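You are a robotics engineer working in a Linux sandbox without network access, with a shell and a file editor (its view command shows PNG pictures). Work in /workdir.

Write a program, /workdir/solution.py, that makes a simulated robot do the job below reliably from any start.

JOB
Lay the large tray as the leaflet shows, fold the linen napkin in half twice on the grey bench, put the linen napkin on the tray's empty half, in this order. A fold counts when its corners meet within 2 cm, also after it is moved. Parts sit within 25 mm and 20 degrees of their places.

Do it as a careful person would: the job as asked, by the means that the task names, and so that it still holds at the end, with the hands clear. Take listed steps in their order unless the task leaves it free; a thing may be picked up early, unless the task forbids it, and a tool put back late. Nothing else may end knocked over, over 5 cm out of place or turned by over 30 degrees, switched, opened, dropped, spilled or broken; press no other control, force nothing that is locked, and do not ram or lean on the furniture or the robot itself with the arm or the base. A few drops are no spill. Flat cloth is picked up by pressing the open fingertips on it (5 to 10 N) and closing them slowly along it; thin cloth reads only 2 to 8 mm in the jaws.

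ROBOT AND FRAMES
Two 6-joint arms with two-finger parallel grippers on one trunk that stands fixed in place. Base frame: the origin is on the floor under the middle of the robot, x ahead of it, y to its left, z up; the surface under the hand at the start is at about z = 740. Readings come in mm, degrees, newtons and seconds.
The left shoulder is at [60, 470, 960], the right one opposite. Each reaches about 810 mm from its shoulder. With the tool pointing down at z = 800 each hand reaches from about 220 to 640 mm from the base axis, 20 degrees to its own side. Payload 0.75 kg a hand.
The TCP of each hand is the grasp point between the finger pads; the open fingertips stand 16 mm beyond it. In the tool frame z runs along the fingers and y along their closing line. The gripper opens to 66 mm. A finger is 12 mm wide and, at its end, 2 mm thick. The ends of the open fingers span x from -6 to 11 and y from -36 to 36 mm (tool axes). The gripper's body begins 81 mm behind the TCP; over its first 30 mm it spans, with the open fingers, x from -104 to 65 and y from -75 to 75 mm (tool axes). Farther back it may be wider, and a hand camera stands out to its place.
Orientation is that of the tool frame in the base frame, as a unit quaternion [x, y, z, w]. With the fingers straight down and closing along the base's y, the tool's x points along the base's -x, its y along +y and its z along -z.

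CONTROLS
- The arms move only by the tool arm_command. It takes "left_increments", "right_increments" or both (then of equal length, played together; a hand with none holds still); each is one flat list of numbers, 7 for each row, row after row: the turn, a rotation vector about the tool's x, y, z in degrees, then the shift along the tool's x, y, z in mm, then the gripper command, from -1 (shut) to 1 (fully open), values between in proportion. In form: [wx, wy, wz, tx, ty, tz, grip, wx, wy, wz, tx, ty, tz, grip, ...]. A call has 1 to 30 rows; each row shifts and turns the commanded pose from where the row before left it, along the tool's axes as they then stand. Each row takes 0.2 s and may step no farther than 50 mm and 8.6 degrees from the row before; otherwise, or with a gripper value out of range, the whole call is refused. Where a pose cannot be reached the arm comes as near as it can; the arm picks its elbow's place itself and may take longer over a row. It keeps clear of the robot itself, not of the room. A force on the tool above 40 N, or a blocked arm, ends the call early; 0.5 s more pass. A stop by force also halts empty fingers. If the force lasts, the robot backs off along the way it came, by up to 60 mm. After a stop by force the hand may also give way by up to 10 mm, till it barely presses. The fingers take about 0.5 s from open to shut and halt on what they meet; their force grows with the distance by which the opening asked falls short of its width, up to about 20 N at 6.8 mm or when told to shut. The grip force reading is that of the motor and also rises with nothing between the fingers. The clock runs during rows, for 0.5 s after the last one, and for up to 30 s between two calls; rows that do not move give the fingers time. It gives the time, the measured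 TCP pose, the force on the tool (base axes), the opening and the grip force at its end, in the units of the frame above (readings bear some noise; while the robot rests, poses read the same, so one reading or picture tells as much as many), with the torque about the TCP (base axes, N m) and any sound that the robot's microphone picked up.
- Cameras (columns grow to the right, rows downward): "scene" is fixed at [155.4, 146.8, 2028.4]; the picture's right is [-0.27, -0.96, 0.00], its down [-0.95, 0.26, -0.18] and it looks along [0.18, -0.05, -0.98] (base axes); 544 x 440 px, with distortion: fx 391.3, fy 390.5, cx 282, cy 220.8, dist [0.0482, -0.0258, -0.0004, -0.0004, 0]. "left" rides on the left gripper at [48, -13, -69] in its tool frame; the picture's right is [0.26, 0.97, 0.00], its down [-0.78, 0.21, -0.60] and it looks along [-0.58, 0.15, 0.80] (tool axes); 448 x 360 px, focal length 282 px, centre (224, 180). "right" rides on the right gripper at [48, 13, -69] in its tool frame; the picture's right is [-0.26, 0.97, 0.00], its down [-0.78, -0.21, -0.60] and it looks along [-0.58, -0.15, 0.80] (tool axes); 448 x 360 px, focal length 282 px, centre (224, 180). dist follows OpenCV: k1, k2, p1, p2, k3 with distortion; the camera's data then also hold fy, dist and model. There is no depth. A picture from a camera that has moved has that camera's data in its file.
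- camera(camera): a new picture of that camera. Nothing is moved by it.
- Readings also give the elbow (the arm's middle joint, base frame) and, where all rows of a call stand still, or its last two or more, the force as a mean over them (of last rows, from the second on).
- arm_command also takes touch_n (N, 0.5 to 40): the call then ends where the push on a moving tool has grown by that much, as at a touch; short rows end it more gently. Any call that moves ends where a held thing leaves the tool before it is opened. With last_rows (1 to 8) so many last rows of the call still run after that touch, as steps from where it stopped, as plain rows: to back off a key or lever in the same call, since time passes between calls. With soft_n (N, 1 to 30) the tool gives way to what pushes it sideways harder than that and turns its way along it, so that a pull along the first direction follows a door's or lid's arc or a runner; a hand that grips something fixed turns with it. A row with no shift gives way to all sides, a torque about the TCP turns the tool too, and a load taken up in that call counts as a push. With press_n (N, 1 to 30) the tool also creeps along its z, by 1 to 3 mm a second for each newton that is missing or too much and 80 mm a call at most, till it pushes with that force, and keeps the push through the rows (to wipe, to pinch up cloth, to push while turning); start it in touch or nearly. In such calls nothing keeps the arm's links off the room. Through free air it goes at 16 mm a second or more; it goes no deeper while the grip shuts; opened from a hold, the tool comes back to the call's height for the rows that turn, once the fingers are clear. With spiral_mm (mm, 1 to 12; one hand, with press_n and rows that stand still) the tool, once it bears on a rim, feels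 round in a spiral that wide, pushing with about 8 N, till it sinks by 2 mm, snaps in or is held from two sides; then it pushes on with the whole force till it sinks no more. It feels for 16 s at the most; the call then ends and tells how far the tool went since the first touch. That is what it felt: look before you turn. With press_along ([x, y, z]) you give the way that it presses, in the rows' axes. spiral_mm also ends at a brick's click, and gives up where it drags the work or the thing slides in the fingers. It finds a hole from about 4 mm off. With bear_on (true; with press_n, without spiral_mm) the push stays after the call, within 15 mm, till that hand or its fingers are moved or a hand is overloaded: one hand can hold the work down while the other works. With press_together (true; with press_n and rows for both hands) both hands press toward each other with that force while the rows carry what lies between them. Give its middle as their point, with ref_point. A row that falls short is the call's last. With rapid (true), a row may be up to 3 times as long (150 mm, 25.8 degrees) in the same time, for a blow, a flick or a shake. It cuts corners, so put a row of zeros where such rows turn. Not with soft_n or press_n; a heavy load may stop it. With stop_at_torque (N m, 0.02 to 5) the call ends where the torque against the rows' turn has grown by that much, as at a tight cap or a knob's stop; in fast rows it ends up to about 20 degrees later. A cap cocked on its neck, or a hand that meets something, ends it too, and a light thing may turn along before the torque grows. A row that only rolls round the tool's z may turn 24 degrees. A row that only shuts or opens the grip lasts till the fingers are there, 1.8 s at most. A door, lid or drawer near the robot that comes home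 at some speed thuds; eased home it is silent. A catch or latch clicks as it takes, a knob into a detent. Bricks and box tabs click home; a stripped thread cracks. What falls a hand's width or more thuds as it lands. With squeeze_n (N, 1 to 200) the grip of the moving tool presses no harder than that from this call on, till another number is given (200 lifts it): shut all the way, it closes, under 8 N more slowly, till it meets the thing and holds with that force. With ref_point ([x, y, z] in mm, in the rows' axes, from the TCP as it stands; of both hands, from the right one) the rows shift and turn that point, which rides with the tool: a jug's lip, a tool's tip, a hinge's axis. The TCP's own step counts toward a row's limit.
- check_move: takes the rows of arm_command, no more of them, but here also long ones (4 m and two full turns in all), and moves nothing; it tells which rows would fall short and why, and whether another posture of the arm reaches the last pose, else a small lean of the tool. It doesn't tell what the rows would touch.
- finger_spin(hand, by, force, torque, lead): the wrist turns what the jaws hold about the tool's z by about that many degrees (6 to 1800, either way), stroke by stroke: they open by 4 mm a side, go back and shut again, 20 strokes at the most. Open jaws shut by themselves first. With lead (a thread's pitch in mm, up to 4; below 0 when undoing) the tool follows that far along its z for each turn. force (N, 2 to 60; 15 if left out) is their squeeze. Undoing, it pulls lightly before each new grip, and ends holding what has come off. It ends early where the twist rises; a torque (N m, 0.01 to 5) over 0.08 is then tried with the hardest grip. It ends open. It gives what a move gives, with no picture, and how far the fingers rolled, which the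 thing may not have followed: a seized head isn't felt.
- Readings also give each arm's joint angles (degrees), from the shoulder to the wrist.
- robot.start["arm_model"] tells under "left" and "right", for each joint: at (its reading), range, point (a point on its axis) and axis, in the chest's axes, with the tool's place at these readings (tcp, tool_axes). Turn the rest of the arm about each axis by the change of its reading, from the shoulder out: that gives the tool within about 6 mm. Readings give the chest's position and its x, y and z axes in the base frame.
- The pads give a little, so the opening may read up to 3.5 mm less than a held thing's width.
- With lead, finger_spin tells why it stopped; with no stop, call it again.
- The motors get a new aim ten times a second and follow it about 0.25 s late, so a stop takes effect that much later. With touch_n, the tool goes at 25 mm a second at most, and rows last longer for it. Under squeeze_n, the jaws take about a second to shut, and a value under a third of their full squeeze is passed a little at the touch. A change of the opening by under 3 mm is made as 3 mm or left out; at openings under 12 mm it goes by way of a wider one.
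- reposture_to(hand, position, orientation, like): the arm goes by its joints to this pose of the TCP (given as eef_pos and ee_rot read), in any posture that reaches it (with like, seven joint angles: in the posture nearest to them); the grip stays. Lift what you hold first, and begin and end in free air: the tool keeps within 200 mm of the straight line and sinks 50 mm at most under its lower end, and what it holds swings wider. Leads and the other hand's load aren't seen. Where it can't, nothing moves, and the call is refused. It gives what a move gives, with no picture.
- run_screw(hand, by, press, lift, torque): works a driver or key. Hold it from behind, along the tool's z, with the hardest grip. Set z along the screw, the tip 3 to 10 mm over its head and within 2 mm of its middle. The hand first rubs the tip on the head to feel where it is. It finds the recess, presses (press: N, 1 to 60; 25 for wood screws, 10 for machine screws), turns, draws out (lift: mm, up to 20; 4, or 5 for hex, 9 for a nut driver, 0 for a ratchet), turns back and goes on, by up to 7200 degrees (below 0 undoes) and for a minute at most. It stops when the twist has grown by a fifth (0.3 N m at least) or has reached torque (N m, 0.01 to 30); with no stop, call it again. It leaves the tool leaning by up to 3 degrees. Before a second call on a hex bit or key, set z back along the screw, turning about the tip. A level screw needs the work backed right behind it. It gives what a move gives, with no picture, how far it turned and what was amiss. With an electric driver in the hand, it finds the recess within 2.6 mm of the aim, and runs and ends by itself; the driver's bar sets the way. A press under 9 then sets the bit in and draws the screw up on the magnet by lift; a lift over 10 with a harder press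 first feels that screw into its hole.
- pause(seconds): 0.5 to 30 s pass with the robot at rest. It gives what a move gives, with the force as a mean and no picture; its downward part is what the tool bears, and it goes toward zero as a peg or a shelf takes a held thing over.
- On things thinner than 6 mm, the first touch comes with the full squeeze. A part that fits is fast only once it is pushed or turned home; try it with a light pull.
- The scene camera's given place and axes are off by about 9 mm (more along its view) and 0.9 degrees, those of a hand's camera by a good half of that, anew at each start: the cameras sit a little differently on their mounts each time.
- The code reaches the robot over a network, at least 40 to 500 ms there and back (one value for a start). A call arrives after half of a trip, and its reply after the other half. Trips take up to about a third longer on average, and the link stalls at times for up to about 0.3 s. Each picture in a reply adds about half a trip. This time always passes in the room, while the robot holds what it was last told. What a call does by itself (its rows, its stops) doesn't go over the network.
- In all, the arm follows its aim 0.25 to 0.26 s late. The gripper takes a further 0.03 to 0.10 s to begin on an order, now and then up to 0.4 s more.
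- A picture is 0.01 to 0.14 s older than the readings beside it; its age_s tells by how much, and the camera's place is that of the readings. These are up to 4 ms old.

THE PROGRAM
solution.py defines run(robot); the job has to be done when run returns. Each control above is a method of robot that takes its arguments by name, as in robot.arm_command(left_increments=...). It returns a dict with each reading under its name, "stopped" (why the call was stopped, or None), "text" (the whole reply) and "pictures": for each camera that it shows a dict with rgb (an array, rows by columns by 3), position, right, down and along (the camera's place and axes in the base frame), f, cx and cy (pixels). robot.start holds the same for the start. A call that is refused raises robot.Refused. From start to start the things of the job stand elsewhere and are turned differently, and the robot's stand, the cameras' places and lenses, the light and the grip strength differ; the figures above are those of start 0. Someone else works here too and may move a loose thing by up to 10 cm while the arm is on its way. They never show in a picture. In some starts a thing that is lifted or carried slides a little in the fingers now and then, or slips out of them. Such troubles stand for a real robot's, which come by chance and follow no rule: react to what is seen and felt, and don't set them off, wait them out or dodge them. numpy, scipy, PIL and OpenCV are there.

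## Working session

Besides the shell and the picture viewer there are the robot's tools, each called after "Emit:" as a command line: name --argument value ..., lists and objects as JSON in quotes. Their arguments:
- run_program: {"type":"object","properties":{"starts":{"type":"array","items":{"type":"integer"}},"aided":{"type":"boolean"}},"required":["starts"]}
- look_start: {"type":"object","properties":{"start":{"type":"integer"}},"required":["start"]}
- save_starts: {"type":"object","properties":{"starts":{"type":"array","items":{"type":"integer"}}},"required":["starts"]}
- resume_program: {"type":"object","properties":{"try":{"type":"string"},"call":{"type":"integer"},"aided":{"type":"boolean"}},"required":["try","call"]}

Start 0 reads:
time_s: 0.0
left_eef_pos: [369.5, 661.1, 1028.9]
left_ee_rot: [0.0, 1.0, -0.01, -0.015]
left_contact_force: [-0.6, 0.0, -0.2]
left_torque: [0.02, 0.0, 0.0]
left_width: 65.9
left_finger_force: 0.1
left_joint angles: [-31.7, 2.5, 0.0, 93.0, 0.0, 86.7, -31.7]
left_elbow: [122.2, 508.0, 1257.0]
right_eef_pos: [404.7, -272.4, 994.9]
right_ee_rot: [-0.001, 1.0, -0.003, -0.004]
right_contact_force: [-0.6, 0.9, -0.3]
right_torque: [0.01, 0.03, 0.0]
right_width: 65.9
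right_finger_force: 0.0
right_joint angles: [29.9, 8.7, 0.0, 91.5, -0.1, 80.4, 29.7]
right_elbow: [150.0, -417.9, 1248.1]
chest position: [0.0, 0.0, 959.8]
chest axes: [[1.0, 0.0, 0.0], [0.0, 1.0, 0.0], [0.0, 0.0, 1.0]]
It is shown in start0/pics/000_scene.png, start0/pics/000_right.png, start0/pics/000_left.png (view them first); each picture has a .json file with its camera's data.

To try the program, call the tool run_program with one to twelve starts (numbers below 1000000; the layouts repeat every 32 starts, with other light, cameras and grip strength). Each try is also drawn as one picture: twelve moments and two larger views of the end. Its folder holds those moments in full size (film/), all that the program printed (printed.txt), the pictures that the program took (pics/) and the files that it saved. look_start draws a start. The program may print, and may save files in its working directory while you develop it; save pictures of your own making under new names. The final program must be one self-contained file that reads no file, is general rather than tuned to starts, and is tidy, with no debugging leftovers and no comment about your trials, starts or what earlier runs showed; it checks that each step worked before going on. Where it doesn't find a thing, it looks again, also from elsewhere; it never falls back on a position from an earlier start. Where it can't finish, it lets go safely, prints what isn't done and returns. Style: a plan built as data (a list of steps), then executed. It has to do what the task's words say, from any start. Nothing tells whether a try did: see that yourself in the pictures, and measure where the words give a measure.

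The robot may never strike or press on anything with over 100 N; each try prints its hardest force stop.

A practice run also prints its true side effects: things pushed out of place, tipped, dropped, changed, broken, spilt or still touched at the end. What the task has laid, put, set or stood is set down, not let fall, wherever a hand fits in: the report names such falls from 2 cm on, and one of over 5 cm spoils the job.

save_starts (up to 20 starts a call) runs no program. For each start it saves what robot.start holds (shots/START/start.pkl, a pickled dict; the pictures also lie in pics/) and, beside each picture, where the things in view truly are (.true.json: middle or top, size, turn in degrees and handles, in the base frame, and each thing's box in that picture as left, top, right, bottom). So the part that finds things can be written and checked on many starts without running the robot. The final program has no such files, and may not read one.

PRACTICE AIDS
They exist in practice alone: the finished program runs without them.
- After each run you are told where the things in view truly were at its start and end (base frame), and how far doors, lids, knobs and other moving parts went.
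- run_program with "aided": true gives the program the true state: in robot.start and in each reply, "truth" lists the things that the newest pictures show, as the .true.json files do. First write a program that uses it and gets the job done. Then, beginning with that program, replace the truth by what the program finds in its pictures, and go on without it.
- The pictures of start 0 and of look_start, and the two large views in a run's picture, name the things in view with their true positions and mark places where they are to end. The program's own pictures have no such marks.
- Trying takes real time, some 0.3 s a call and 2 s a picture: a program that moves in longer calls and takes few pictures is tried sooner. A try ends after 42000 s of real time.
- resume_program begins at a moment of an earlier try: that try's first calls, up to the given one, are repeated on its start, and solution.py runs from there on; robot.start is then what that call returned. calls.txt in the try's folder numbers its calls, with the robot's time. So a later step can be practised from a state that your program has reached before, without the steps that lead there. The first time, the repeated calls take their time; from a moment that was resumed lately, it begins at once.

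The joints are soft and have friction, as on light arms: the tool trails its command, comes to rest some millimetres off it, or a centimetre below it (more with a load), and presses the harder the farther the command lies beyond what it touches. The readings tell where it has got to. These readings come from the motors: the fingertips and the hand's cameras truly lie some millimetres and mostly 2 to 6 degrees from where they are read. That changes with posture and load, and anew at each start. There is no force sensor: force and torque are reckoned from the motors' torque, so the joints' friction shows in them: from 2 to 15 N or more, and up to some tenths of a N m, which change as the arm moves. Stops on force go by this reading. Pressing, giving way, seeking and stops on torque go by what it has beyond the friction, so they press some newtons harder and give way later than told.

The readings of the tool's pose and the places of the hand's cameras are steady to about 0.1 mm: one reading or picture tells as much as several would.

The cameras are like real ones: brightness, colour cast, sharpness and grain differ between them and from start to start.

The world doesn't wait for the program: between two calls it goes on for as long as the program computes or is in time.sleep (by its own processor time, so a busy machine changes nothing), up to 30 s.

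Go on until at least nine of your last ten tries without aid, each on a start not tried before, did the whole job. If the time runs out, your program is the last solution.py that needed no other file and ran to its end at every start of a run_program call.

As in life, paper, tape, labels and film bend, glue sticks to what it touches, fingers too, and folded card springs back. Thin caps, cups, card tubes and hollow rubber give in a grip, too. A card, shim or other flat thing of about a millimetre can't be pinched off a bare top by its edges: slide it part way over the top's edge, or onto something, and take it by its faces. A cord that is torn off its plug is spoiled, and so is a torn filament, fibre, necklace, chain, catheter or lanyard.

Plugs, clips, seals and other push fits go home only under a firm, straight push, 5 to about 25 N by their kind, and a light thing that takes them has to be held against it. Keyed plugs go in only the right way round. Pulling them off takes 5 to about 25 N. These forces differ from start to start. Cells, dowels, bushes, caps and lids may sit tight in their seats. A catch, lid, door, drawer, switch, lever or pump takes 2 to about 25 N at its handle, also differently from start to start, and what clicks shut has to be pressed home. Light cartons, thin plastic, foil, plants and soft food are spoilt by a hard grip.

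```bash
cd /workdir; ls -laR . | head -50; for f in start0/pics/*.json; do echo $f; cat $f; echo; done; nproc; free -g; python3 -c "import cv2, numpy, scipy; print(cv2.__version__, numpy.__version__, scipy.__version__)"
```

```text
.:
total 16
drwxr-xr-x  4 agent agent 4096 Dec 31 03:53 .
drwxr-xr-x 22 root  root  4096 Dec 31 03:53 ..
drwxr-xr-x  2 agent agent 4096 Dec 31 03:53 pics
drwxr-xr-x  3 agent agent 4096 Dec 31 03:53 start0

./pics:
total 8
drwxr-xr-x 2 agent agent 4096 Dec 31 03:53 .
drwxr-xr-x 4 agent agent 4096 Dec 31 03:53 ..

./start0:
total 12
drwxr-xr-x 3 agent agent 4096 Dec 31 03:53 .
drwxr-xr-x 4 agent agent 4096 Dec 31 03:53 ..
drwxr-xr-x 2 agent agent 4096 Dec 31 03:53 pics

./start0/pics:
total 776
drwxr-xr-x 2 agent agent   4096 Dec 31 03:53 .
drwxr-xr-x 3 agent agent   4096 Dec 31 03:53 ..
-rw-r--r-- 1 agent agent    194 Jan  1  1970 000_left.json
-rw-r--r-- 1 agent agent 175957 Jan  1  1970 000_left.png
-rw-r--r-- 1 agent agent    199 Jan  1  1970 000_right.json
-rw-r--r-- 1 agent agent 223022 Jan  1  1970 000_right.png
-rw-r--r-- 1 agent agent    276 Jan  1  1970 000_scene.json
-rw-r--r-- 1 agent agent 370400 Jan  1  1970 000_scene.png
start0/pics/000_left.json
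{"position": [323.8, 649.8, 1099.9], "right": [-0.2555, 0.9668, -0.0094], "down": [0.7944, 0.2155, 0.568], "along": [0.551, 0.1376, -0.823], "f": 282.1, "cx": 224.0, "cy": 180.0, "age_s": 0.118}
start0/pics/000_right.json
{"position": [358.2, -260.0, 1064.6], "right": [0.2562, 0.9666, -0.0066], "down": [0.7801, -0.2028, 0.5918], "along": [0.5707, -0.1567, -0.8061], "f": 282.1, "cx": 224.0, "cy": 180.0, "age_s": 0.107}
start0/pics/000_scene.json
{"position": [155.4, 146.8, 2028.4], "right": [-0.268, -0.9634, 0.0], "down": [-0.9473, 0.2635, -0.1822], "along": [0.1755, -0.0488, -0.9833], "f": 391.3, "cx": 282.0, "cy": 220.8, "fy": 390.5, "dist": [0.0482, -0.0258, -0.0004, -0.0004, 0], "model": "radial", "age_s": 0.105}
2
               total        used        free      shared  buff/cache   available
Mem:               3           0           3           0           0           3
Swap:              0           0           0
4.12.0 2.3.5 1.16.1
```

View /workdir/start0/pics/000_scene.png

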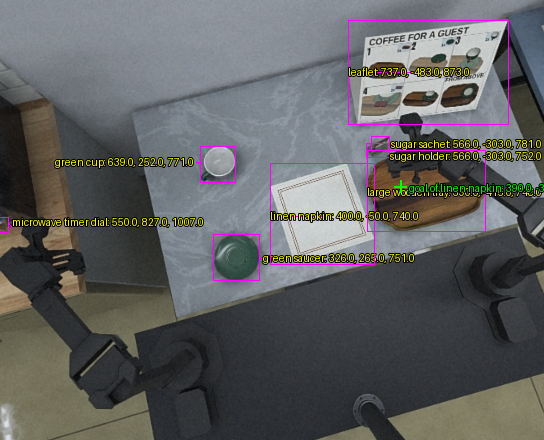

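View /workdir/start0/pics/000_right.png

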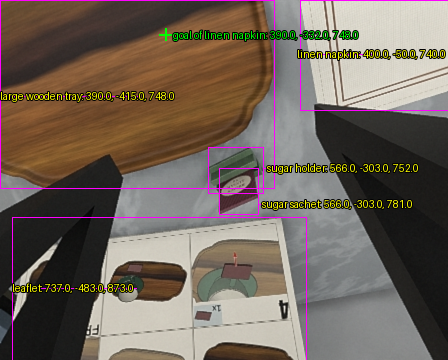

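View /workdir/start0/pics/000_left.png

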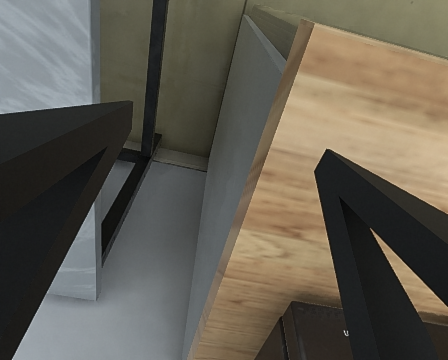

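Emit:
save_starts --starts '[0,1,2,3,4,5,6,7,8,9,10,11,12,13,14,15]'

```text
shots/0: start.pkl, pics/000_scene.true.json, pics/000_right.true.json, pics/000_left.true.json
shots/1: start.pkl, pics/000_scene.true.json, pics/000_right.true.json, pics/000_left.true.json
shots/2: start.pkl, pics/000_scene.true.json, pics/000_right.true.json, pics/000_left.true.json
shots/3: start.pkl, pics/000_scene.true.json, pics/000_right.true.json, pics/000_left.true.json
shots/4: start.pkl, pics/000_scene.true.json, pics/000_right.true.json, pics/000_left.true.json
shots/5: start.pkl, pics/000_scene.true.json, pics/000_right.true.json, pics/000_left.true.json
shots/6: start.pkl, pics/000_scene.true.json, pics/000_right.true.json, pics/000_left.true.json
shots/7: start.pkl, pics/000_scene.true.json, pics/000_right.true.json, pics/000_left.true.json
shots/8: start.pkl, pics/000_scene.true.json, pics/000_right.true.json, pics/000_left.true.json
shots/9: start.pkl, pics/000_scene.true.json, pics/000_right.true.json, pics/000_left.true.json
shots/10: start.pkl, pics/000_scene.true.json, pics/000_right.true.json, pics/000_left.true.json
shots/11: start.pkl, pics/000_scene.true.json, pics/000_right.true.json, pics/000_left.true.json
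shots/12: start.pkl, pics/000_scene.true.json, pics/000_right.true.json, pics/000_left.true.json
shots/13: start.pkl, pics/000_scene.true.json, pics/000_right.true.json, pics/000_left.true.json
shots/14: start.pkl, pics/000_scene.true.json, pics/000_right.true.json, pics/000_left.true.json
shots/15: start.pkl, pics/000_scene.true.json, pics/000_right.true.json, pics/000_left.true.json
```

Emit:
look_start --start 1

```text
time_s: 0.0
left_eef_pos: [370.4, 656.9, 984.0]
left_ee_rot: [0.0, 1.0, -0.009, -0.016]
left_contact_force: [-0.2, -0.1, 0.3]
left_torque: [0.0, 0.06, -0.01]
left_width: 65.9
left_finger_force: 0.2
left_joint angles: [-31.0, 3.6, 0.0, 100.3, -0.1, 78.2, -31.0]
left_elbow: [126.9, 509.9, 1256.0]
right_eef_pos: [441.7, -349.5, 1055.4]
right_ee_rot: [0.0, 1.0, -0.002, -0.005]
right_contact_force: [0.3, 1.1, 0.4]
right_torque: [-0.01, 0.0, 0.0]
right_width: 65.9
right_finger_force: 0.0
right_joint angles: [17.5, 8.4, 0.0, 80.2, 0.0, 92.0, 17.5]
right_elbow: [158.0, -439.0, 1248.0]
chest position: [0.1, -0.1, 960.1]
chest axes: [[1.0, 0.0, 0.0], [0.0, 1.0, 0.0], [0.0, 0.0, 1.0]]
pictures: runs/002_start1/pics/000_scene.png, runs/002_start1/pics/000_right.png, runs/002_start1/pics/000_left.png
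```

```bash
cd /workdir; ls -R shots/0; cat shots/0/pics/000_scene.true.json; echo; python3 -c "
import pickle
d=pickle.load(open('shots/0/start.pkl','rb'))
for k,v in d.items():
    if k=='pictures':
        for c,p in v.items(): print(c,{a:(b if a!='rgb' else b.shape) for a,b in p.items()})
    else: print(k,':',v)
"
```

```text
shots/0:
pics
start.pkl

shots/0/pics:
000_left.json
000_left.png
000_left.true.json
000_right.json
000_right.png
000_right.true.json
000_scene.json
000_scene.png
000_scene.true.json
{"time_s": 0.0, "things": [{"name": "green saucer", "centre": [326.0, 265.0, 751.0], "size": [153.0, 153.0, 21.0], "yaw": -85.0, "tilt": 0, "foot_top_z": [740.0, 761.0], "box": [213, 234, 259, 280]}, {"name": "green cup", "centre": [639.0, 252.0, 771.0], "size": [137.0, 104.0, 63.0], "yaw": 117.0, "tilt": 0, "foot_top_z": [740.0, 803.0], "handles": [[610.0, 308.0, 777.0]], "box": [200, 146, 235, 182]}, {"name": "sugar sachet", "centre": [566.0, -303.0, 781.0], "size": [50.0, 72.0, 5.0], "yaw": -78.0, "tilt": 90, "foot_top_z": [745.0, 817.0], "box": [371, 136, 389, 150]}, {"name": "linen napkin", "centre": [400.0, -50.0, 740.0], "corners": [[255.0, 85.0, 740.0], [265.0, -195.0, 740.0], [545.0, -185.0, 740.0], [535.0, 95.0, 740.0]], "top_z": 740.0, "own_corners": [[255.0, 85.0, 740.0], [265.0, -195.0, 740.0], [545.0, -185.0, 740.0], [535.0, 95.0, 740.0]], "lies_open": 1.0, "box": [270, 163, 374, 264]}, {"name": "grey bench", "top": [560.0, -150.0, 740.0], "size": [1280.0, 720.0], "yaw": -90.0}, {"name": "tray's empty half", "top": [390.0, -332.0, 748.0], "size": [174.0, 190.0], "yaw": -90.0}, {"name": "microwave timer dial", "centre": [550.0, 827.0, 1007.0], "handles": [[550.0, 827.0, 1007.0]], "moves": "turns", "axis": [1.0, 0.0, 0.0], "pivot": [564.0, 827.0, 1007.0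], "now": 0.0, "shut_open": [0.0, 300.0], "box": [-1, 217, 8, 232]}, {"name": "large wooden tray", "centre": [390.0, -415.0, 748.0], "size": [381.0, 266.0, 16.0], "yaw": -90.0, "tilt": 0, "foot_top_z": [740.0, 756.0], "box": [367, 150, 485, 231]}, {"name": "sugar holder", "centre": [566.0, -303.0, 752.0], "size": [64.0, 40.0, 24.0], "yaw": -78.0, "tilt": 0, "foot_top_z": [740.0, 764.0], "box": [366, 143, 389, 157]}, {"name": "leaflet", "centre": [737.0, -483.0, 873.0], "size": [420.0, 193.0, 265.0], "yaw": -98.0, "tilt": 0, "foot_top_z": [740.0, 1005.0], "box": [348, 20, 508, 124]}]}
stopped : None
text : time_s: 0.0
left_eef_pos: [369.5, 661.1, 1028.9]
left_ee_rot: [0.0, 1.0, -0.01, -0.015]
left_contact_force: [-0.6, 0.0, -0.2]
left_torque: [0.02, 0.0, 0.0]
left_width: 65.9
left_finger_force: 0.1
left_joint angles: [-31.7, 2.5, 0.0, 93.0, 0.0, 86.7, -31.7]
left_elbow: [122.2, 508.0, 1257.0]
right_eef_pos: [404.7, -272.4, 994.9]
right_ee_rot: [-0.001, 1.0, -0.003, -0.004]
right_contact_force: [-0.6, 0.9, -0.3]
right_torque: [0.01, 0.03, 0.0]
right_width: 65.9
right_finger_force: 0.0
right_joint angles: [29.9, 8.7, 0.0, 91.5, -0.1, 80.4, 29.7]
right_elbow: [150.0, -417.9, 1248.1]
chest position: [0.0, 0.0, 959.8]
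chest axes: [[1.0, 0.0, 0.0], [0.0, 1.0, 0.0], [0.0, 0.0, 1.0]]
time_s : 0.0
left_eef_pos : [369.5, 661.1, 1028.9]
left_ee_rot : [0.0, 1.0, -0.01, -0.015]
left_contact_force : [-0.6, 0.0, -0.2]
left_torque : [0.02, 0.0, 0.0]
left_width : 65.9
left_finger_force : 0.1
left_joint angles : [-31.7, 2.5, 0.0, 93.0, 0.0, 86.7, -31.7]
left_elbow : [122.2, 508.0, 1257.0]
right_eef_pos : [404.7, -272.4, 994.9]
right_ee_rot : [-0.001, 1.0, -0.003, -0.004]
right_contact_force : [-0.6, 0.9, -0.3]
right_torque : [0.01, 0.03, 0.0]
right_width : 65.9
right_finger_force : 0.0
right_joint angles : [29.9, 8.7, 0.0, 91.5, -0.1, 80.4, 29.7]
right_elbow : [150.0, -417.9, 1248.1]
chest position : [0.0, 0.0, 959.8]
chest axes : [[1.0, 0.0, 0.0], [0.0, 1.0, 0.0], [0.0, 0.0, 1.0]]
scene {'position': array([ 155.4,  146.8, 2028.4]), 'right': array([-0.268 , -0.9634,  0.    ]), 'down': array([-0.9473,  0.2635, -0.1822]), 'along': array([ 0.1755, -0.0488, -0.9833]), 'f': 391.3, 'cx': 282.0, 'cy': 220.8, 'fy': 390.5, 'dist': array([ 0.0482, -0.0258, -0.0004, -0.0004,  0.    ]), 'model': 'radial', 'age_s': 0.105, 'rgb': (440, 544, 3)}
right {'position': array([ 358.2, -260. , 1064.6]), 'right': array([ 0.2562,  0.9666, -0.0066]), 'down': array([ 0.7801, -0.2028,  0.5918]), 'along': array([ 0.5707, -0.1567, -0.8061]), 'f': 282.1, 'cx': 224.0, 'cy': 180.0, 'age_s': 0.107, 'rgb': (360, 448, 3)}
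left {'position': array([ 323.8,  649.8, 1099.9]), 'right': array([-0.2555,  0.9668, -0.0094]), 'down': array([0.7944, 0.2155, 0.568 ]), 'along': array([ 0.551 ,  0.1376, -0.823 ]), 'f': 282.1, 'cx': 224.0, 'cy': 180.0, 'age_s': 0.118, 'rgb': (360, 448, 3)}
arm_model : {'left': {'at': [-31.69, 2.55, 0.0, 92.95, -0.03, 86.7, -31.69], 'range': [[-175.0, 175.0], [-104.0, 70.0], [0.0, 0.0], [2.0, 178.0], [-175.0, 175.0], [-105.0, 126.0], [-175.0, 175.0]], 'point': [[60.0, 470.0, -48.1], [60.0, 470.0, 0.0], [60.0, 470.0, 0.0], [122.0, 508.3, 297.1], [291.4, 612.9, 277.9], [376.1, 665.1, 268.3], [372.6, 663.1, 163.6]], 'axis': [[0.0, 0.0, -1.0], [-0.5254, 0.8509, 0.0], [0.0, 0.0, 0.0], [-0.5254, 0.8509, 0.0], [-0.847, -0.523, 0.0958], [-0.5253, 0.8509, 0.0005], [0.0329, 0.0197, 0.9993]], 'slides': [False, False, False, False, False, False, False], 'tcp': [369.6, 661.2, 68.7], 'tool_axes': [[-0.9995, -0.0005, 0.0321], [-0.0012, 0.9998, -0.0197], [-0.0321, -0.0197, -0.9993]]}, 'right': {'at': [29.87, 8.68, 0.0, 91.5, -0.06, 80.43, 29.75], 'range': [[-175.0, 175.0], [-104.0, 70.0], [0.0, 0.0], [2.0, 178.0], [-175.0, 175.0], [-105.0, 126.0], [-175.0, 175.0]], 'point': [[60.0, -470.0, -48.0], [60.0, -470.0, 0.0], [60.0, -470.0, 0.0], [150.3, -418.1, 287.6], [321.0, -320.1, 252.2], [406.4, -271.1, 234.6], [405.5, -271.8, 129.8]], 'axis': [[0.0, 0.0, 1.0], [-0.498, 0.8672, 0.0], [0.0, 0.0, 0.0], [-0.498, 0.8672, 0.0], [0.8535, 0.4901, -0.1767], [-0.4981, 0.8671, -0.0011], [-0.0087, -0.0062, -0.9999]], 'slides': [False, False, False, False, False, False, False], 'tcp': [404.7, -272.4, 34.8], 'tool_axes': [[-1.0, -0.0015, 0.0079], [-0.0015, 1.0, -0.0062], [-0.0079, -0.0062, -0.9999]]}}
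```

View /workdir/runs/002_start1/pics/000_scene.png

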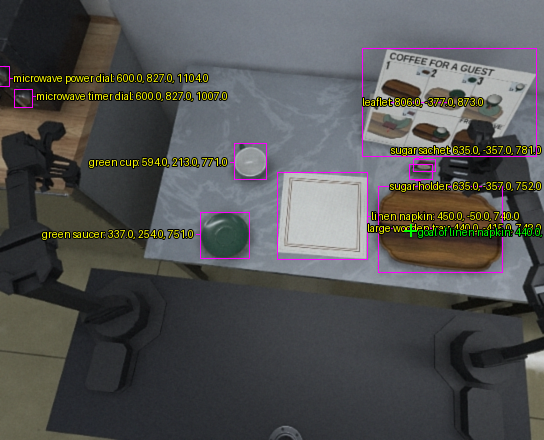

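```bash
cd /workdir; mkdir -p tmp; cat > sheet.py <<'E'
import pickle,sys,cv2,numpy as np
def sheet(ims,cols,out):
    h=max(i.shape[0] for i in ims); w=max(i.shape[1] for i in ims)
    rows=(len(ims)+cols-1)//cols
    S=np.zeros((rows*h,cols*w,3),np.uint8)
    for k,i in enumerate(ims):
        S[k//cols*h:k//cols*h+i.shape[0],k%cols*w:k%cols*w+i.shape[1]]=i
    cv2.imwrite(out,S)
if __name__=='__main__':
    cam=sys.argv[1]; ims=[]
    for s in sys.argv[3:]:
        d=pickle.load(open(f'shots/{s}/start.pkl','rb'))
        i=d[cam]['rgb'][...,::-1].copy(); cv2.putText(i,s,(5,25),0,0.8,(0,255,255),2); ims.append(i)
    sheet(ims,3,sys.argv[2])
E
python3 sheet.py scene tmp/a.png 0 1 2 3 4 5 6 7 8; python3 sheet.py scene tmp/b.png 9 10 11 12 13 14 15
python3 - <<'E'
import json
for s in range(16):
    t=json.load(open(f'shots/{s}/pics/000_scene.true.json'))['things']
    print('--',s)
    for o in t:
        if 'microwave' in o['name']: continue
        print('  ',o['name'],o.get('centre',o.get('top')),o.get('size'),o.get('yaw'),o.get('handles',''),o.get('corners',''))
E
```

```text
-- 0
   green saucer [326.0, 265.0, 751.0] [153.0, 153.0, 21.0] -85.0  
   green cup [639.0, 252.0, 771.0] [137.0, 104.0, 63.0] 117.0 [[610.0, 308.0, 777.0]] 
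   sugar sachet [566.0, -303.0, 781.0] [50.0, 72.0, 5.0] -78.0  
   linen napkin [400.0, -50.0, 740.0] None None  [[255.0, 85.0, 740.0], [265.0, -195.0, 740.0], [545.0, -185.0, 740.0], [535.0, 95.0, 740.0]]
   grey bench [560.0, -150.0, 740.0] [1280.0, 720.0] -90.0  
   tray's empty half [390.0, -332.0, 748.0] [174.0, 190.0] -90.0  
   large wooden tray [390.0, -415.0, 748.0] [381.0, 266.0, 16.0] -90.0  
   sugar holder [566.0, -303.0, 752.0] [64.0, 40.0, 24.0] -78.0  
   leaflet [737.0, -483.0, 873.0] [420.0, 193.0, 265.0] -98.0  
-- 1
   green saucer [337.0, 254.0, 751.0] [153.0, 153.0, 21.0] -117.0  
   green cup [594.0, 213.0, 771.0] [137.0, 104.0, 63.0] 32.0 [[648.0, 246.0, 777.0]] 
   sugar sachet [635.0, -357.0, 781.0] [50.0, 72.0, 5.0] -95.0  
   linen napkin [450.0, -50.0, 740.0] None None  [[305.0, 85.0, 740.0], [315.0, -195.0, 740.0], [595.0, -185.0, 740.0], [585.0, 95.0, 740.0]]
   grey bench [610.0, -150.0, 740.0] [1280.0, 720.0] -90.0  
   tray's empty half [440.0, -332.0, 748.0] [174.0, 190.0] -90.0  
   large wooden tray [440.0, -415.0, 748.0] [381.0, 266.0, 16.0] -90.0  
   sugar holder [635.0, -357.0, 752.0] [64.0, 40.0, 24.0] -95.0  
   leaflet [806.0, -377.0, 873.0] [420.0, 193.0, 265.0] -96.0  
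-- 2
   green saucer [366.0, 304.0, 751.0] [153.0, 153.0, 21.0] -102.0  
   green cup [646.0, 289.0, 771.0] [137.0, 104.0, 63.0] 149.0 [[592.0, 322.0, 777.0]] 
   sugar sachet [629.0, -267.0, 781.0] [50.0, 72.0, 5.0] -84.0  
   linen napkin [450.0, 50.0, 740.0] None None  [[305.0, 185.0, 740.0], [315.0, -95.0, 740.0], [595.0, -85.0, 740.0], [585.0, 195.0, 740.0]]
   grey bench [610.0, -50.0, 740.0] [1280.0, 720.0] -90.0  
   tray's empty half [440.0, -232.0, 748.0] [174.0, 190.0] -90.0  
   brass finial [400.0, -1040.0, 775.0] [22.0, 22.0, 27.0] -90.0  
-- 3
   green saucer [417.0, 437.0, 751.0] [153.0, 153.0, 21.0] 99.0  
   green cup [656.0, 191.0, 771.0] [137.0, 104.0, 63.0] 133.0 [[613.0, 238.0, 777.0]] 
   sugar sachet [572.0, -59.0, 781.0] [50.0, 72.0, 5.0] -113.0  
   linen napkin [343.0, 234.0, 740.0] None None  [[204.0, 375.0, 740.0], [202.0, 95.0, 740.0], [482.0, 93.0, 740.0], [484.0, 373.0, 740.0]]
   grey bench [560.0, 100.0, 740.0] [1280.0, 720.0] -90.0  
   tray's empty half [390.0, -82.0, 748.0] [174.0, 190.0] -90.0  
   large wooden tray [390.0, -165.0, 748.0] [381.0, 266.0, 16.0] -90.0  
   sugar holder [572.0, -59.0, 752.0] [64.0, 40.0, 24.0] -113.0  
   leaflet [756.0, -176.0, 873.0] [420.0, 193.0, 265.0] -99.0  
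-- 4
   green saucer [359.0, 208.0, 751.0] [153.0, 153.0, 21.0] -117.0  
   green cup [550.0, 223.0, 771.0] [137.0, 104.0, 63.0] -72.0 [[570.0, 163.0, 777.0]] 
   sugar sachet [649.0, -346.0, 781.0] [50.0, 72.0, 5.0] -92.0  
   linen napkin [481.0, -106.0, 740.0] None None  [[335.0, 28.0, 740.0], [347.0, -252.0, 740.0], [627.0, -240.0, 740.0], [615.0, 40.0, 740.0]]
   grey bench [610.0, -200.0, 740.0] [1280.0, 720.0] -90.0  
   tray's empty half [440.0, -382.0, 748.0] [174.0, 190.0] -90.0  
   large wooden tray [440.0, -465.0, 748.0] [381.0, 266.0, 16.0] -90.0  
-- 5
   green saucer [366.0, 334.0, 751.0] [153.0, 153.0, 21.0] 16.0  
   green cup [634.0, 200.0, 771.0] [137.0, 104.0, 63.0] 46.0 [[678.0, 246.0, 777.0]] 
   sugar sachet [581.0, -113.0, 781.0] [50.0, 72.0, 5.0] -66.0  
   linen napkin [400.0, 0.0, 740.0] None None  [[255.0, 135.0, 740.0], [265.0, -145.0, 740.0], [545.0, -135.0, 740.0], [535.0, 145.0, 740.0]]
   grey bench [560.0, -100.0, 740.0] [1280.0, 720.0] -90.0  
   tray's empty half [390.0, -282.0, 748.0] [174.0, 190.0] -90.0  
   large wooden tray [390.0, -365.0, 748.0] [381.0, 266.0, 16.0] -90.0  
   sugar holder [581.0, -113.0, 752.0] [64.0, 40.0, 24.0] -66.0  
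-- 6
   green saucer [328.0, 146.0, 751.0] [153.0, 153.0, 21.0] 71.0  
   green cup [638.0, 180.0, 771.0] [137.0, 104.0, 63.0] -68.0 [[662.0, 121.0, 777.0]] 
   sugar sachet [625.0, -276.0, 781.0] [50.0, 72.0, 5.0] -76.0  
   linen napkin [450.0, -100.0, 740.0] None None  [[305.0, 35.0, 740.0], [315.0, -245.0, 740.0], [595.0, -235.0, 740.0], [585.0, 45.0, 740.0]]
   grey bench [610.0, -200.0, 740.0] [1280.0, 720.0] -90.0  
   tray's empty half [440.0, -382.0, 748.0] [174.0, 190.0] -90.0  
   large wooden tray [440.0, -465.0, 748.0] [381.0, 266.0, 16.0] -90.0  
   sugar holder [625.0, -276.0, 752.0] [64.0, 40.0, 24.0] -76.0  
-- 7
   green saucer [338.0, 184.0, 751.0] [153.0, 153.0, 21.0] -86.0  
   green cup [524.0, 92.0, 771.0] [137.0, 104.0, 63.0] -37.0 [[575.0, 55.0, 777.0]] 
   sugar sachet [629.0, -354.0, 781.0] [50.0, 72.0, 5.0] -80.0  
   linen napkin [450.0, -150.0, 740.0] None None  [[305.0, -15.0, 740.0], [315.0, -295.0, 740.0], [595.0, -285.0, 740.0], [585.0, -5.0, 740.0]]
   grey bench [610.0, -250.0, 740.0] [1280.0, 720.0] -90.0  
   tray's empty half [440.0, -432.0, 748.0] [174.0, 190.0] -90.0  
   large wooden tray [440.0, -515.0, 748.0] [381.0, 266.0, 16.0] -90.0  
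   sugar holder [629.0, -354.0, 752.0] [64.0, 40.0, 24.0] -80.0  
-- 8
   green saucer [335.0, 175.0, 751.0] [153.0, 153.0, 21.0] 176.0  
   green cup [521.0, 274.0, 771.0] [137.0, 104.0, 63.0] 164.0 [[460.0, 291.0, 777.0]] 
   sugar sachet [624.0, -261.0, 781.0] [50.0, 72.0, 5.0] -106.0  
   linen napkin [450.0, -50.0, 740.0] None None  [[305.0, 85.0, 740.0], [315.0, -195.0, 740.0], [595.0, -185.0, 740.0], [585.0, 95.0, 740.0]]
   grey bench [610.0, -150.0, 740.0] [1280.0, 720.0] -90.0  
   tray's empty half [440.0, -332.0, 748.0] [174.0, 190.0] -90.0  
   large wooden tray [440.0, -415.0, 748.0] [381.0, 266.0, 16.0] -90.0  
   sugar holder [624.0, -261.0, 752.0] [64.0, 40.0, 24.0] -106.0  
   leaflet [813.0, -317.0, 873.0] [420.0, 193.0, 265.0] -84.0  
-- 9
   green saucer [356.0, 323.0, 751.0] [153.0, 153.0, 21.0] -86.0  
   green cup [665.0, 180.0, 771.0] [137.0, 104.0, 63.0] -74.0 [[682.0, 119.0, 777.0]] 
   sugar sachet [629.0, -223.0, 781.0] [50.0, 72.0, 5.0] -75.0  
   linen napkin [442.0, 42.0, 740.0] None None  [[290.0, 168.0, 740.0], [316.0, -110.0, 740.0], [594.0, -84.0, 740.0], [568.0, 194.0, 740.0]]
   grey bench [610.0, -50.0, 740.0] [1280.0, 720.0] -90.0  
   tray's empty half [440.0, -232.0, 748.0] [174.0, 190.0] -90.0  
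-- 10
   green saucer [368.0, 233.0, 751.0] [153.0, 153.0, 21.0] -86.0  
   green cup [552.0, 271.0, 771.0] [137.0, 104.0, 63.0] 130.0 [[511.0, 319.0, 777.0]] 
   sugar sachet [582.0, -230.0, 781.0] [50.0, 72.0, 5.0] -88.0  
   linen napkin [381.0, -53.0, 740.0] None None  [[234.0, -186.0, 740.0], [514.0, -200.0, 740.0], [528.0, 80.0, 740.0], [248.0, 94.0, 740.0]]
   grey bench [560.0, -150.0, 740.0] [1280.0, 720.0] -90.0  
   tray's empty half [390.0, -332.0, 748.0] [174.0, 190.0] -90.0  
   large wooden tray [390.0, -415.0, 748.0] [381.0, 266.0, 16.0] -90.0  
   sugar holder [582.0, -230.0, 752.0] [64.0, 40.0, 24.0] -88.0  
   leaflet [732.0, -438.0, 873.0] [420.0, 193.0, 265.0] -92.0  
-- 11
   green saucer [400.0, 396.0, 751.0] [153.0, 153.0, 21.0] -84.0  
   green cup [582.0, 274.0, 771.0] [137.0, 104.0, 63.0] -81.0 [[593.0, 212.0, 777.0]] 
   sugar sachet [566.0, -218.0, 781.0] [50.0, 72.0, 5.0] -94.0  
   linen napkin [386.0, 16.0, 740.0] None None  [[239.0, 148.0, 740.0], [254.0, -131.0, 740.0], [533.0, -116.0, 740.0], [518.0, 163.0, 740.0]]
   grey bench [560.0, -100.0, 740.0] [1280.0, 720.0] -90.0  
   tray's empty half [390.0, -282.0, 748.0] [174.0, 190.0] -90.0  
   sugar holder [566.0, -218.0, 752.0] [64.0, 40.0, 24.0] -94.0  
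   large wooden tray [390.0, -365.0, 748.0] [381.0, 266.0, 16.0] -90.0  
   leaflet [733.0, -239.0, 873.0] [420.0, 193.0, 265.0] -95.0  
-- 12
   green saucer [342.0, 178.0, 751.0] [153.0, 153.0, 21.0] -6.0  
   green cup [560.0, 204.0, 771.0] [137.0, 104.0, 63.0] -85.0 [[566.0, 141.0, 777.0]] 
   sugar sachet [632.0, -337.0, 781.0] [50.0, 72.0, 5.0] -81.0  
   linen napkin [489.0, -82.0, 740.0] None None  [[326.0, 31.0, 740.0], [376.0, -245.0, 740.0], [652.0, -195.0, 740.0], [602.0, 81.0, 740.0]]
   grey bench [610.0, -200.0, 740.0] [1280.0, 720.0] -90.0  
   tray's empty half [440.0, -382.0, 748.0] [174.0, 190.0] -90.0  
   large wooden tray [440.0, -465.0, 748.0] [381.0, 266.0, 16.0] -90.0  
   sugar holder [632.0, -337.0, 752.0] [64.0, 40.0, 24.0] -81.0  
   leaflet [818.0, -313.0, 873.0] [420.0, 193.0, 265.0] -98.0  
-- 13
   green saucer [348.0, 207.0, 751.0] [153.0, 153.0, 21.0] -160.0  
   green cup [559.0, 192.0, 771.0] [137.0, 104.0, 63.0] -155.0 [[502.0, 165.0, 777.0]] 
   sugar sachet [652.0, -294.0, 781.0] [50.0, 72.0, 5.0] -103.0  
   linen napkin [466.0, -80.0, 740.0] None None  [[317.0, 50.0, 740.0], [336.0, -229.0, 740.0], [615.0, -210.0, 740.0], [596.0, 69.0, 740.0]]
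   grey bench [610.0, -200.0, 740.0] [1280.0, 720.0] -90.0  
   tray's empty half [440.0, -382.0, 748.0] [174.0, 190.0] -90.0  
   large wooden tray [440.0, -465.0, 748.0] [381.0, 266.0, 16.0] -90.0  
   sugar holder [652.0, -294.0, 752.0] [64.0, 40.0, 24.0] -103.0  
   leaflet [811.0, -412.0, 873.0] [420.0, 193.0, 265.0] -85.0  
-- 14
   green saucer [417.0, 218.0, 751.0] [153.0, 153.0, 21.0] -5.0  
   green cup [601.0, 197.0, 771.0] [137.0, 104.0, 63.0] 30.0 [[656.0, 229.0, 777.0]] 
   sugar sachet [579.0, -360.0, 781.0] [50.0, 72.0, 5.0] -71.0  
   linen napkin [375.0, -53.0, 740.0] None None  [[225.0, -183.0, 740.0], [505.0, -202.0, 740.0], [525.0, 77.0, 740.0], [245.0, 97.0, 740.0]]
   grey bench [560.0, -150.0, 740.0] [1280.0, 720.0] -90.0  
   tray's empty half [390.0, -332.0, 748.0] [174.0, 190.0] -90.0  
   large wooden tray [390.0, -415.0, 748.0] [381.0, 266.0, 16.0] -90.0  
   sugar holder [579.0, -360.0, 752.0] [64.0, 40.0, 24.0] -71.0  
-- 15
   green saucer [418.0, 281.0, 751.0] [153.0, 153.0, 21.0] 174.0  
   green cup [701.0, 187.0, 771.0] [137.0, 104.0, 63.0] 86.0 [[706.0, 250.0, 777.0]] 
   sugar sachet [621.0, -116.0, 781.0] [50.0, 72.0, 5.0] -87.0  
   linen napkin [450.0, 50.0, 740.0] None None  [[305.0, 185.0, 740.0], [315.0, -95.0, 740.0], [595.0, -85.0, 740.0], [585.0, 195.0, 740.0]]
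   grey bench [610.0, -50.0, 740.0] [1280.0, 720.0] -90.0  
   tray's empty half [440.0, -232.0, 748.0] [174.0, 190.0] -90.0  
   brass finial [450.0, -1040.0, 775.0] [22.0, 22.0, 27.0] -90.0  Traceback (most recent call last):
  File "/workdir/sheet.py", line 13, in <module>
    i=d[cam]['rgb'][...,::-1].copy(); cv2.putText(i,s,(5,25),0,0.8,(0,255,255),2); ims.append(i)
      ~^^^^^
KeyError: 'scene'
Traceback (most recent call last):
  File "/workdir/sheet.py", line 13, in <module>
    i=d[cam]['rgb'][...,::-1].copy(); cv2.putText(i,s,(5,25),0,0.8,(0,255,255),2); ims.append(i)
      ~^^^^^
KeyError: 'scene'
```

View /workdir/tmp/a.png

```text
The path /workdir/tmp/a.png does not exist. Please provide a valid path.
```

View /workdir/tmp/b.png

```text
The path /workdir/tmp/b.png does not exist. Please provide a valid path.
```

```bash
cd /workdir; sed -i "s/d\[cam\]/d['pictures'][cam]/" sheet.py; python3 sheet.py scene tmp/a.png 0 1 2 3 4 5 6 7 8; python3 sheet.py scene tmp/b.png 9 10 11 12 13 14 15
```

```text
(no output)
```

View /workdir/tmp/a.png

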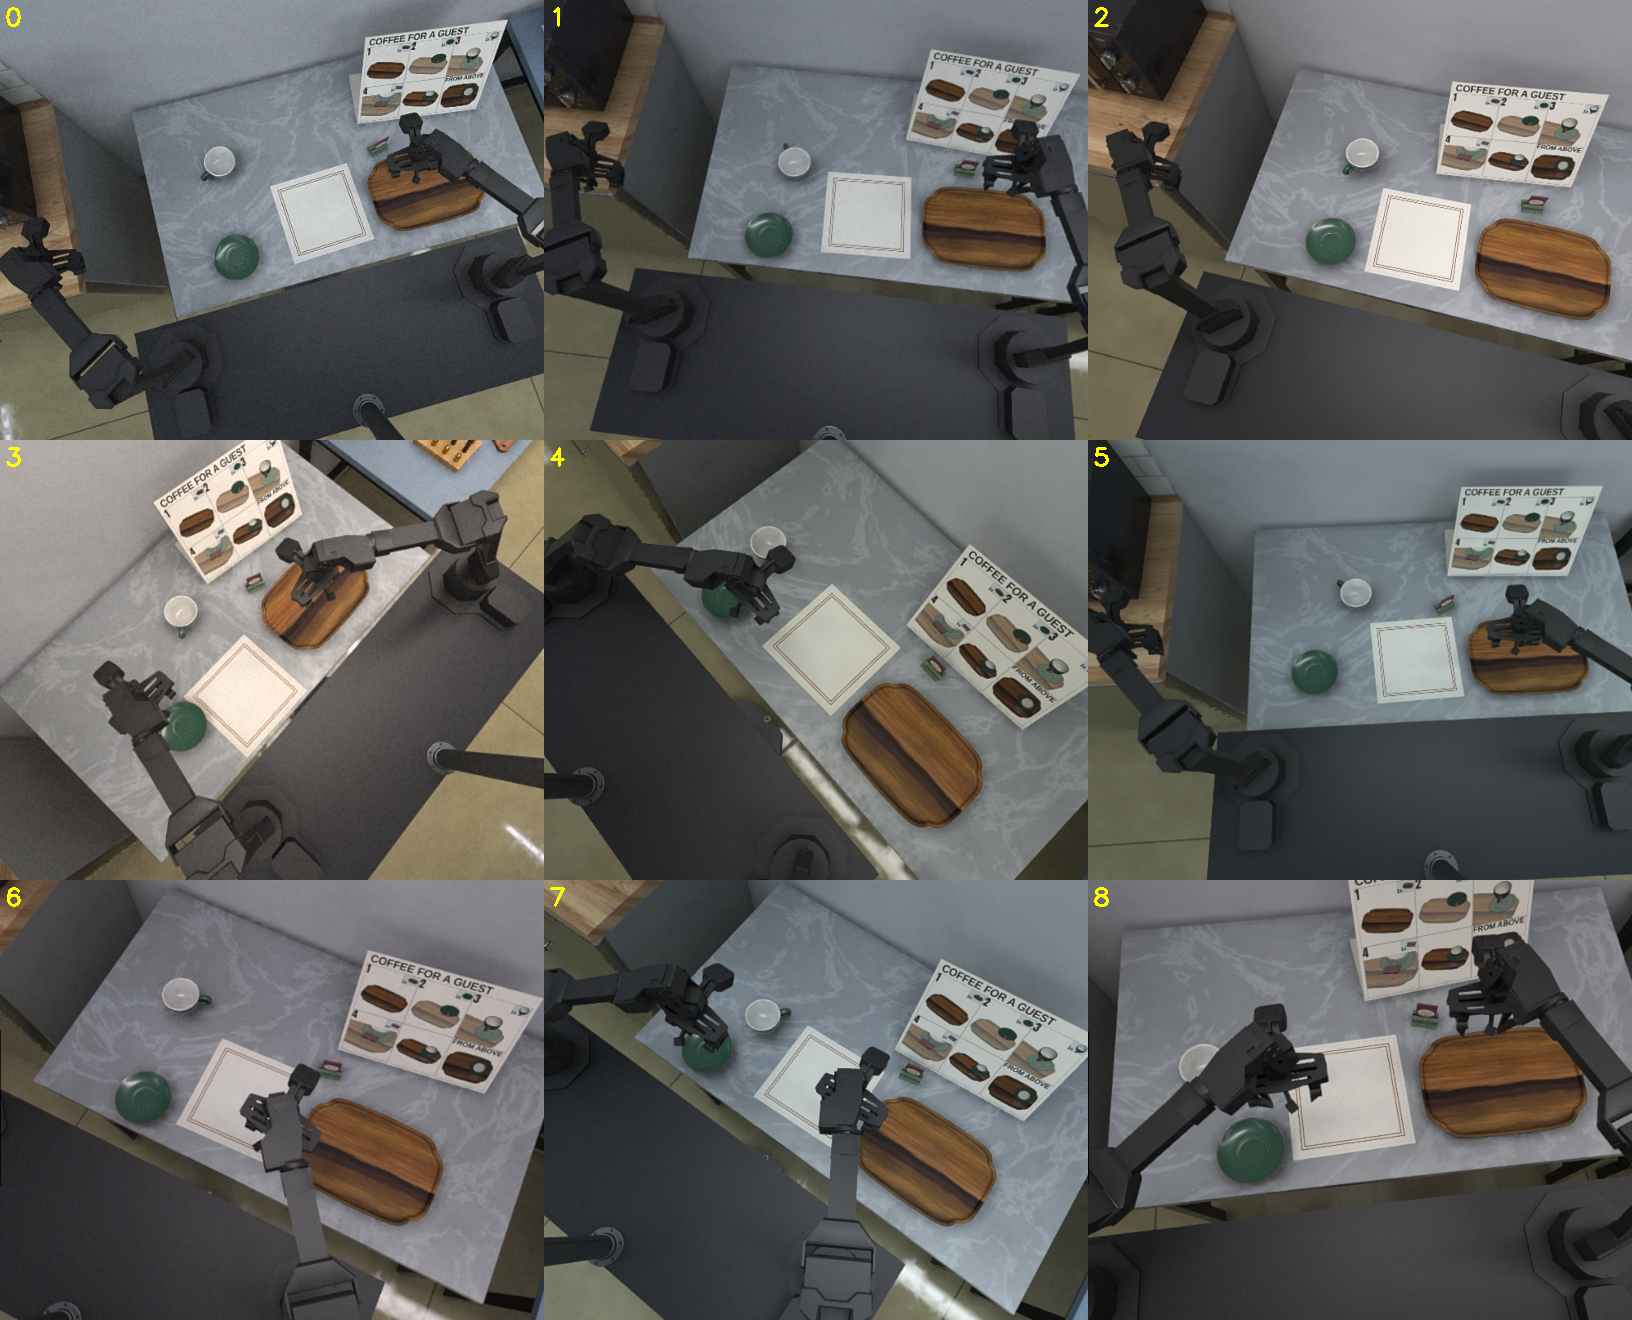

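View /workdir/tmp/b.png

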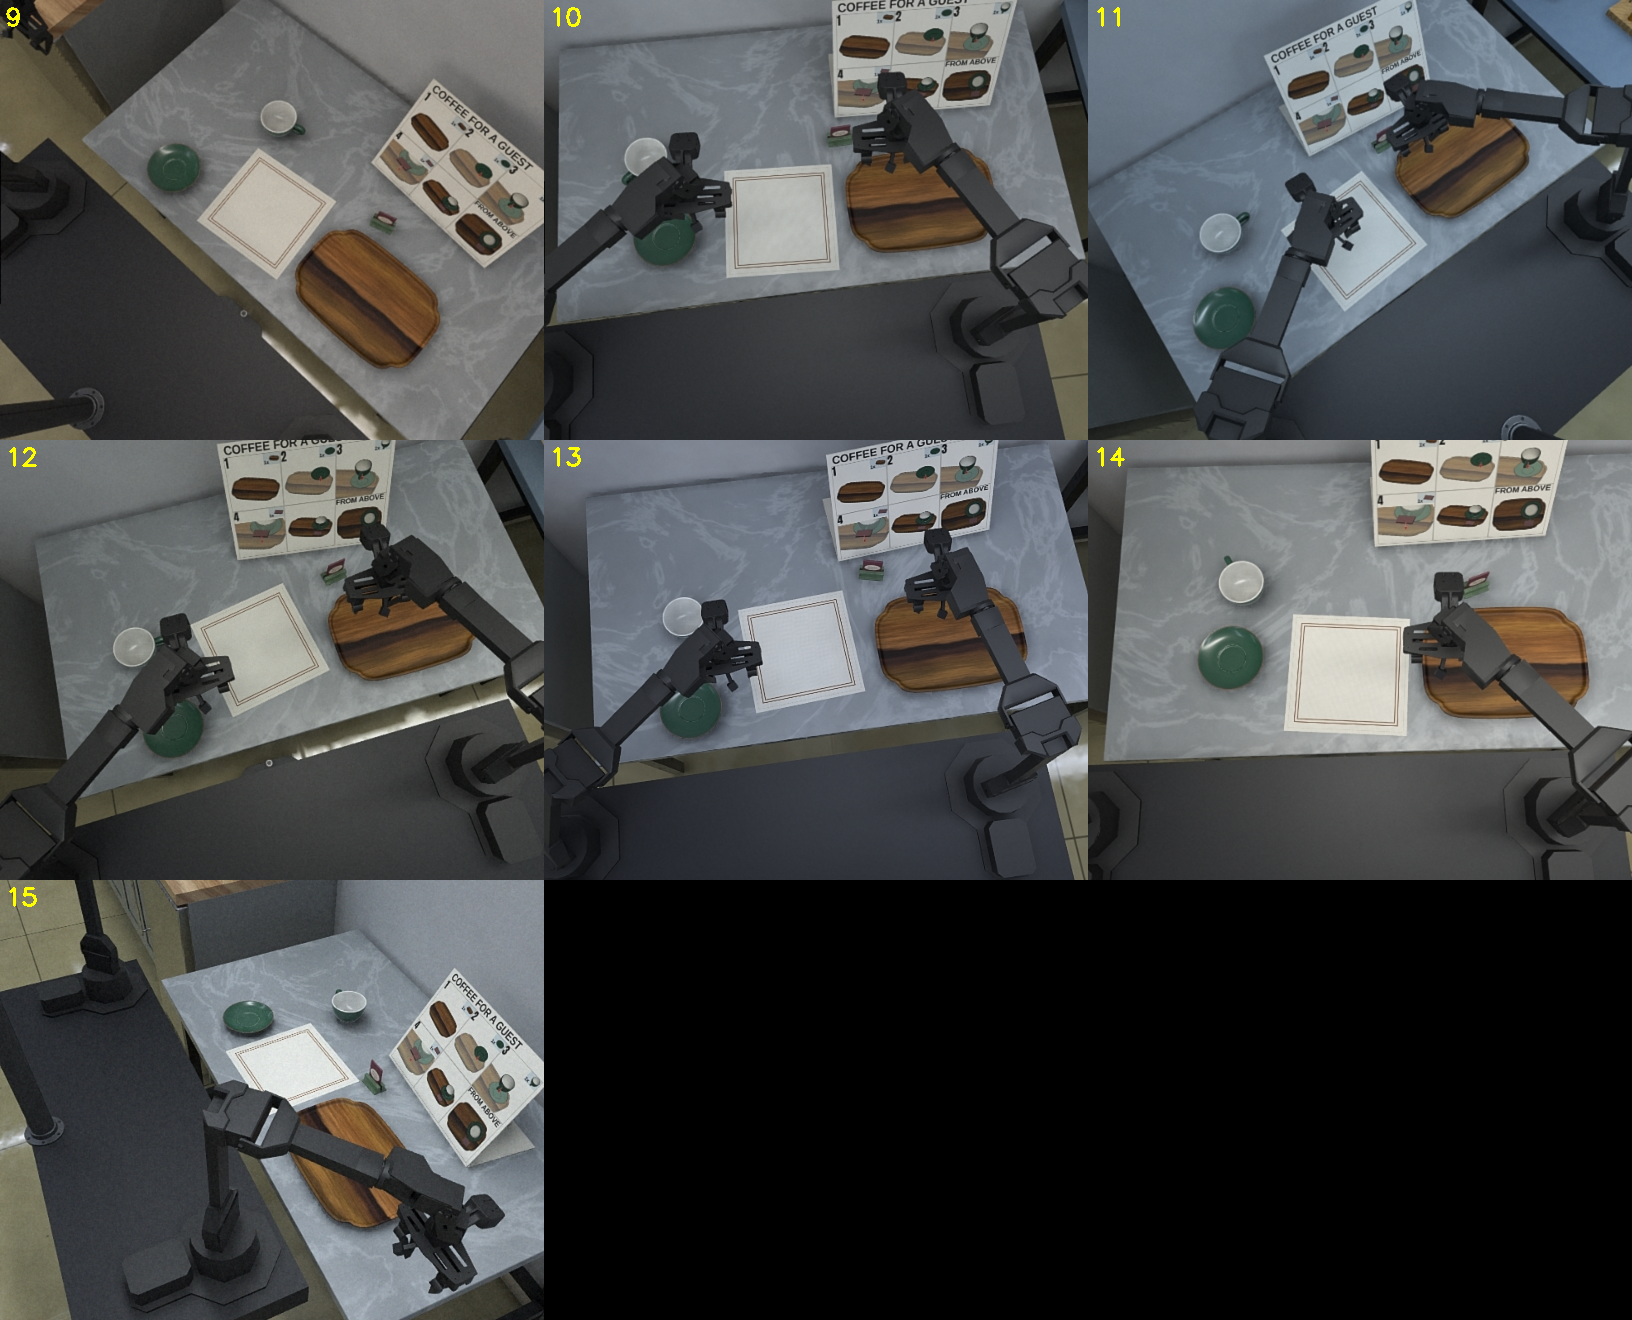

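```bash
cd /workdir; pip list 2>/dev/null | head -40; cat > lib0.py <<'E'
import numpy as np, cv2, pickle
from scipy.spatial.transform import Rotation as Rot
np.set_printoptions(precision=1, suppress=True, linewidth=200)
DOWN = np.diag([-1., 1., -1.])
def rot(axis, deg):
    axis = np.asarray(axis, float)
    return Rot.from_rotvec(axis / np.linalg.norm(axis) * np.radians(deg)).as_matrix()
def pose_of(r, h):
    return np.array(r[h + '_eef_pos'], float), Rot.from_quat(r[h + '_ee_rot']).as_matrix()
def tool(yaw=0, pitch=0, roll=0):
    """yaw about z; pitch tilts the fingers forward (away from camera side); roll about the tool's z"""
    return rot([0,0,1], yaw) @ rot([0,1,0], -pitch) @ DOWN @ rot([0,0,1], roll)
def rows_between(p0, R0, p1, R1, g0, g1, step=40., turn=7., n=None):
    rv = Rot.from_matrix(R0.T @ R1).as_rotvec()
    if n is None:
        n = int(max(1, np.ceil(np.linalg.norm(p1 - p0) / step), np.ceil(np.degrees(np.linalg.norm(rv)) / turn)))
    out = []
    for k in range(n):
        Rk = R0 @ Rot.from_rotvec(rv * k / n).as_matrix()
        out.append(list(np.degrees(rv) / n) + list(Rk.T @ (p1 - p0) / n) + [g0 + (g1 - g0) * (k + 1) / n])
    return out
def flat(rows): return [float(x) for r in rows for x in r]
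E
cat > exp.py <<'E'
def run(robot):
    r = robot.start
    def show(tag, r, p=None, R=None, h='right'):
        q, Q = pose_of(r, h)
        s = f"{tag} t={r['time_s']} pos {q} F {np.array(r[h+'_contact_force'])} j {r[h+'_joint angles']} stop {r['stopped']}"
        if p is not None: s += f" err {q-p} rot {np.degrees(Rot.from_matrix(Q@R.T).as_rotvec())}"
        print(s)
    p, R = pose_of(r, 'right')
    show('start', r)
    for k in range(3):
        r = robot.arm_command(right_increments=[0,0,0,0,0,0,1]); show('still', r, p, R)
    print(r['text']); print(r.keys(), r['pictures'].keys())
    for tgt, Rt in [((480,-440,1060), tool(0,25)), ((560,-400,1010), tool(0,28)), ((570,-500,960), tool(0,28)), ((560,-580,940), tool(0,28)), ((570,-350,920), tool(0,28)), ((590,-590,900), tool(0,28)),((400,-400,1000), tool(0,0))]:
        tgt = np.array(tgt, float)
        rows = rows_between(p, R, tgt, Rt, 1, 1)
        print(robot.check_move(right_increments=flat(rows))['text'])
        r = robot.arm_command(right_increments=flat(rows)); p, R = tgt, Rt
        show('move', r, p, R)
        r = robot.arm_command(right_increments=[0,0,0,0,0,0,1]*2); show('still', r, p, R)
        r = robot.camera(camera='right')
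    print(r['text']); print(r.keys(), r['pictures'].keys())
E
cat lib0.py exp.py > solution.py
```

```text
(no output)
```

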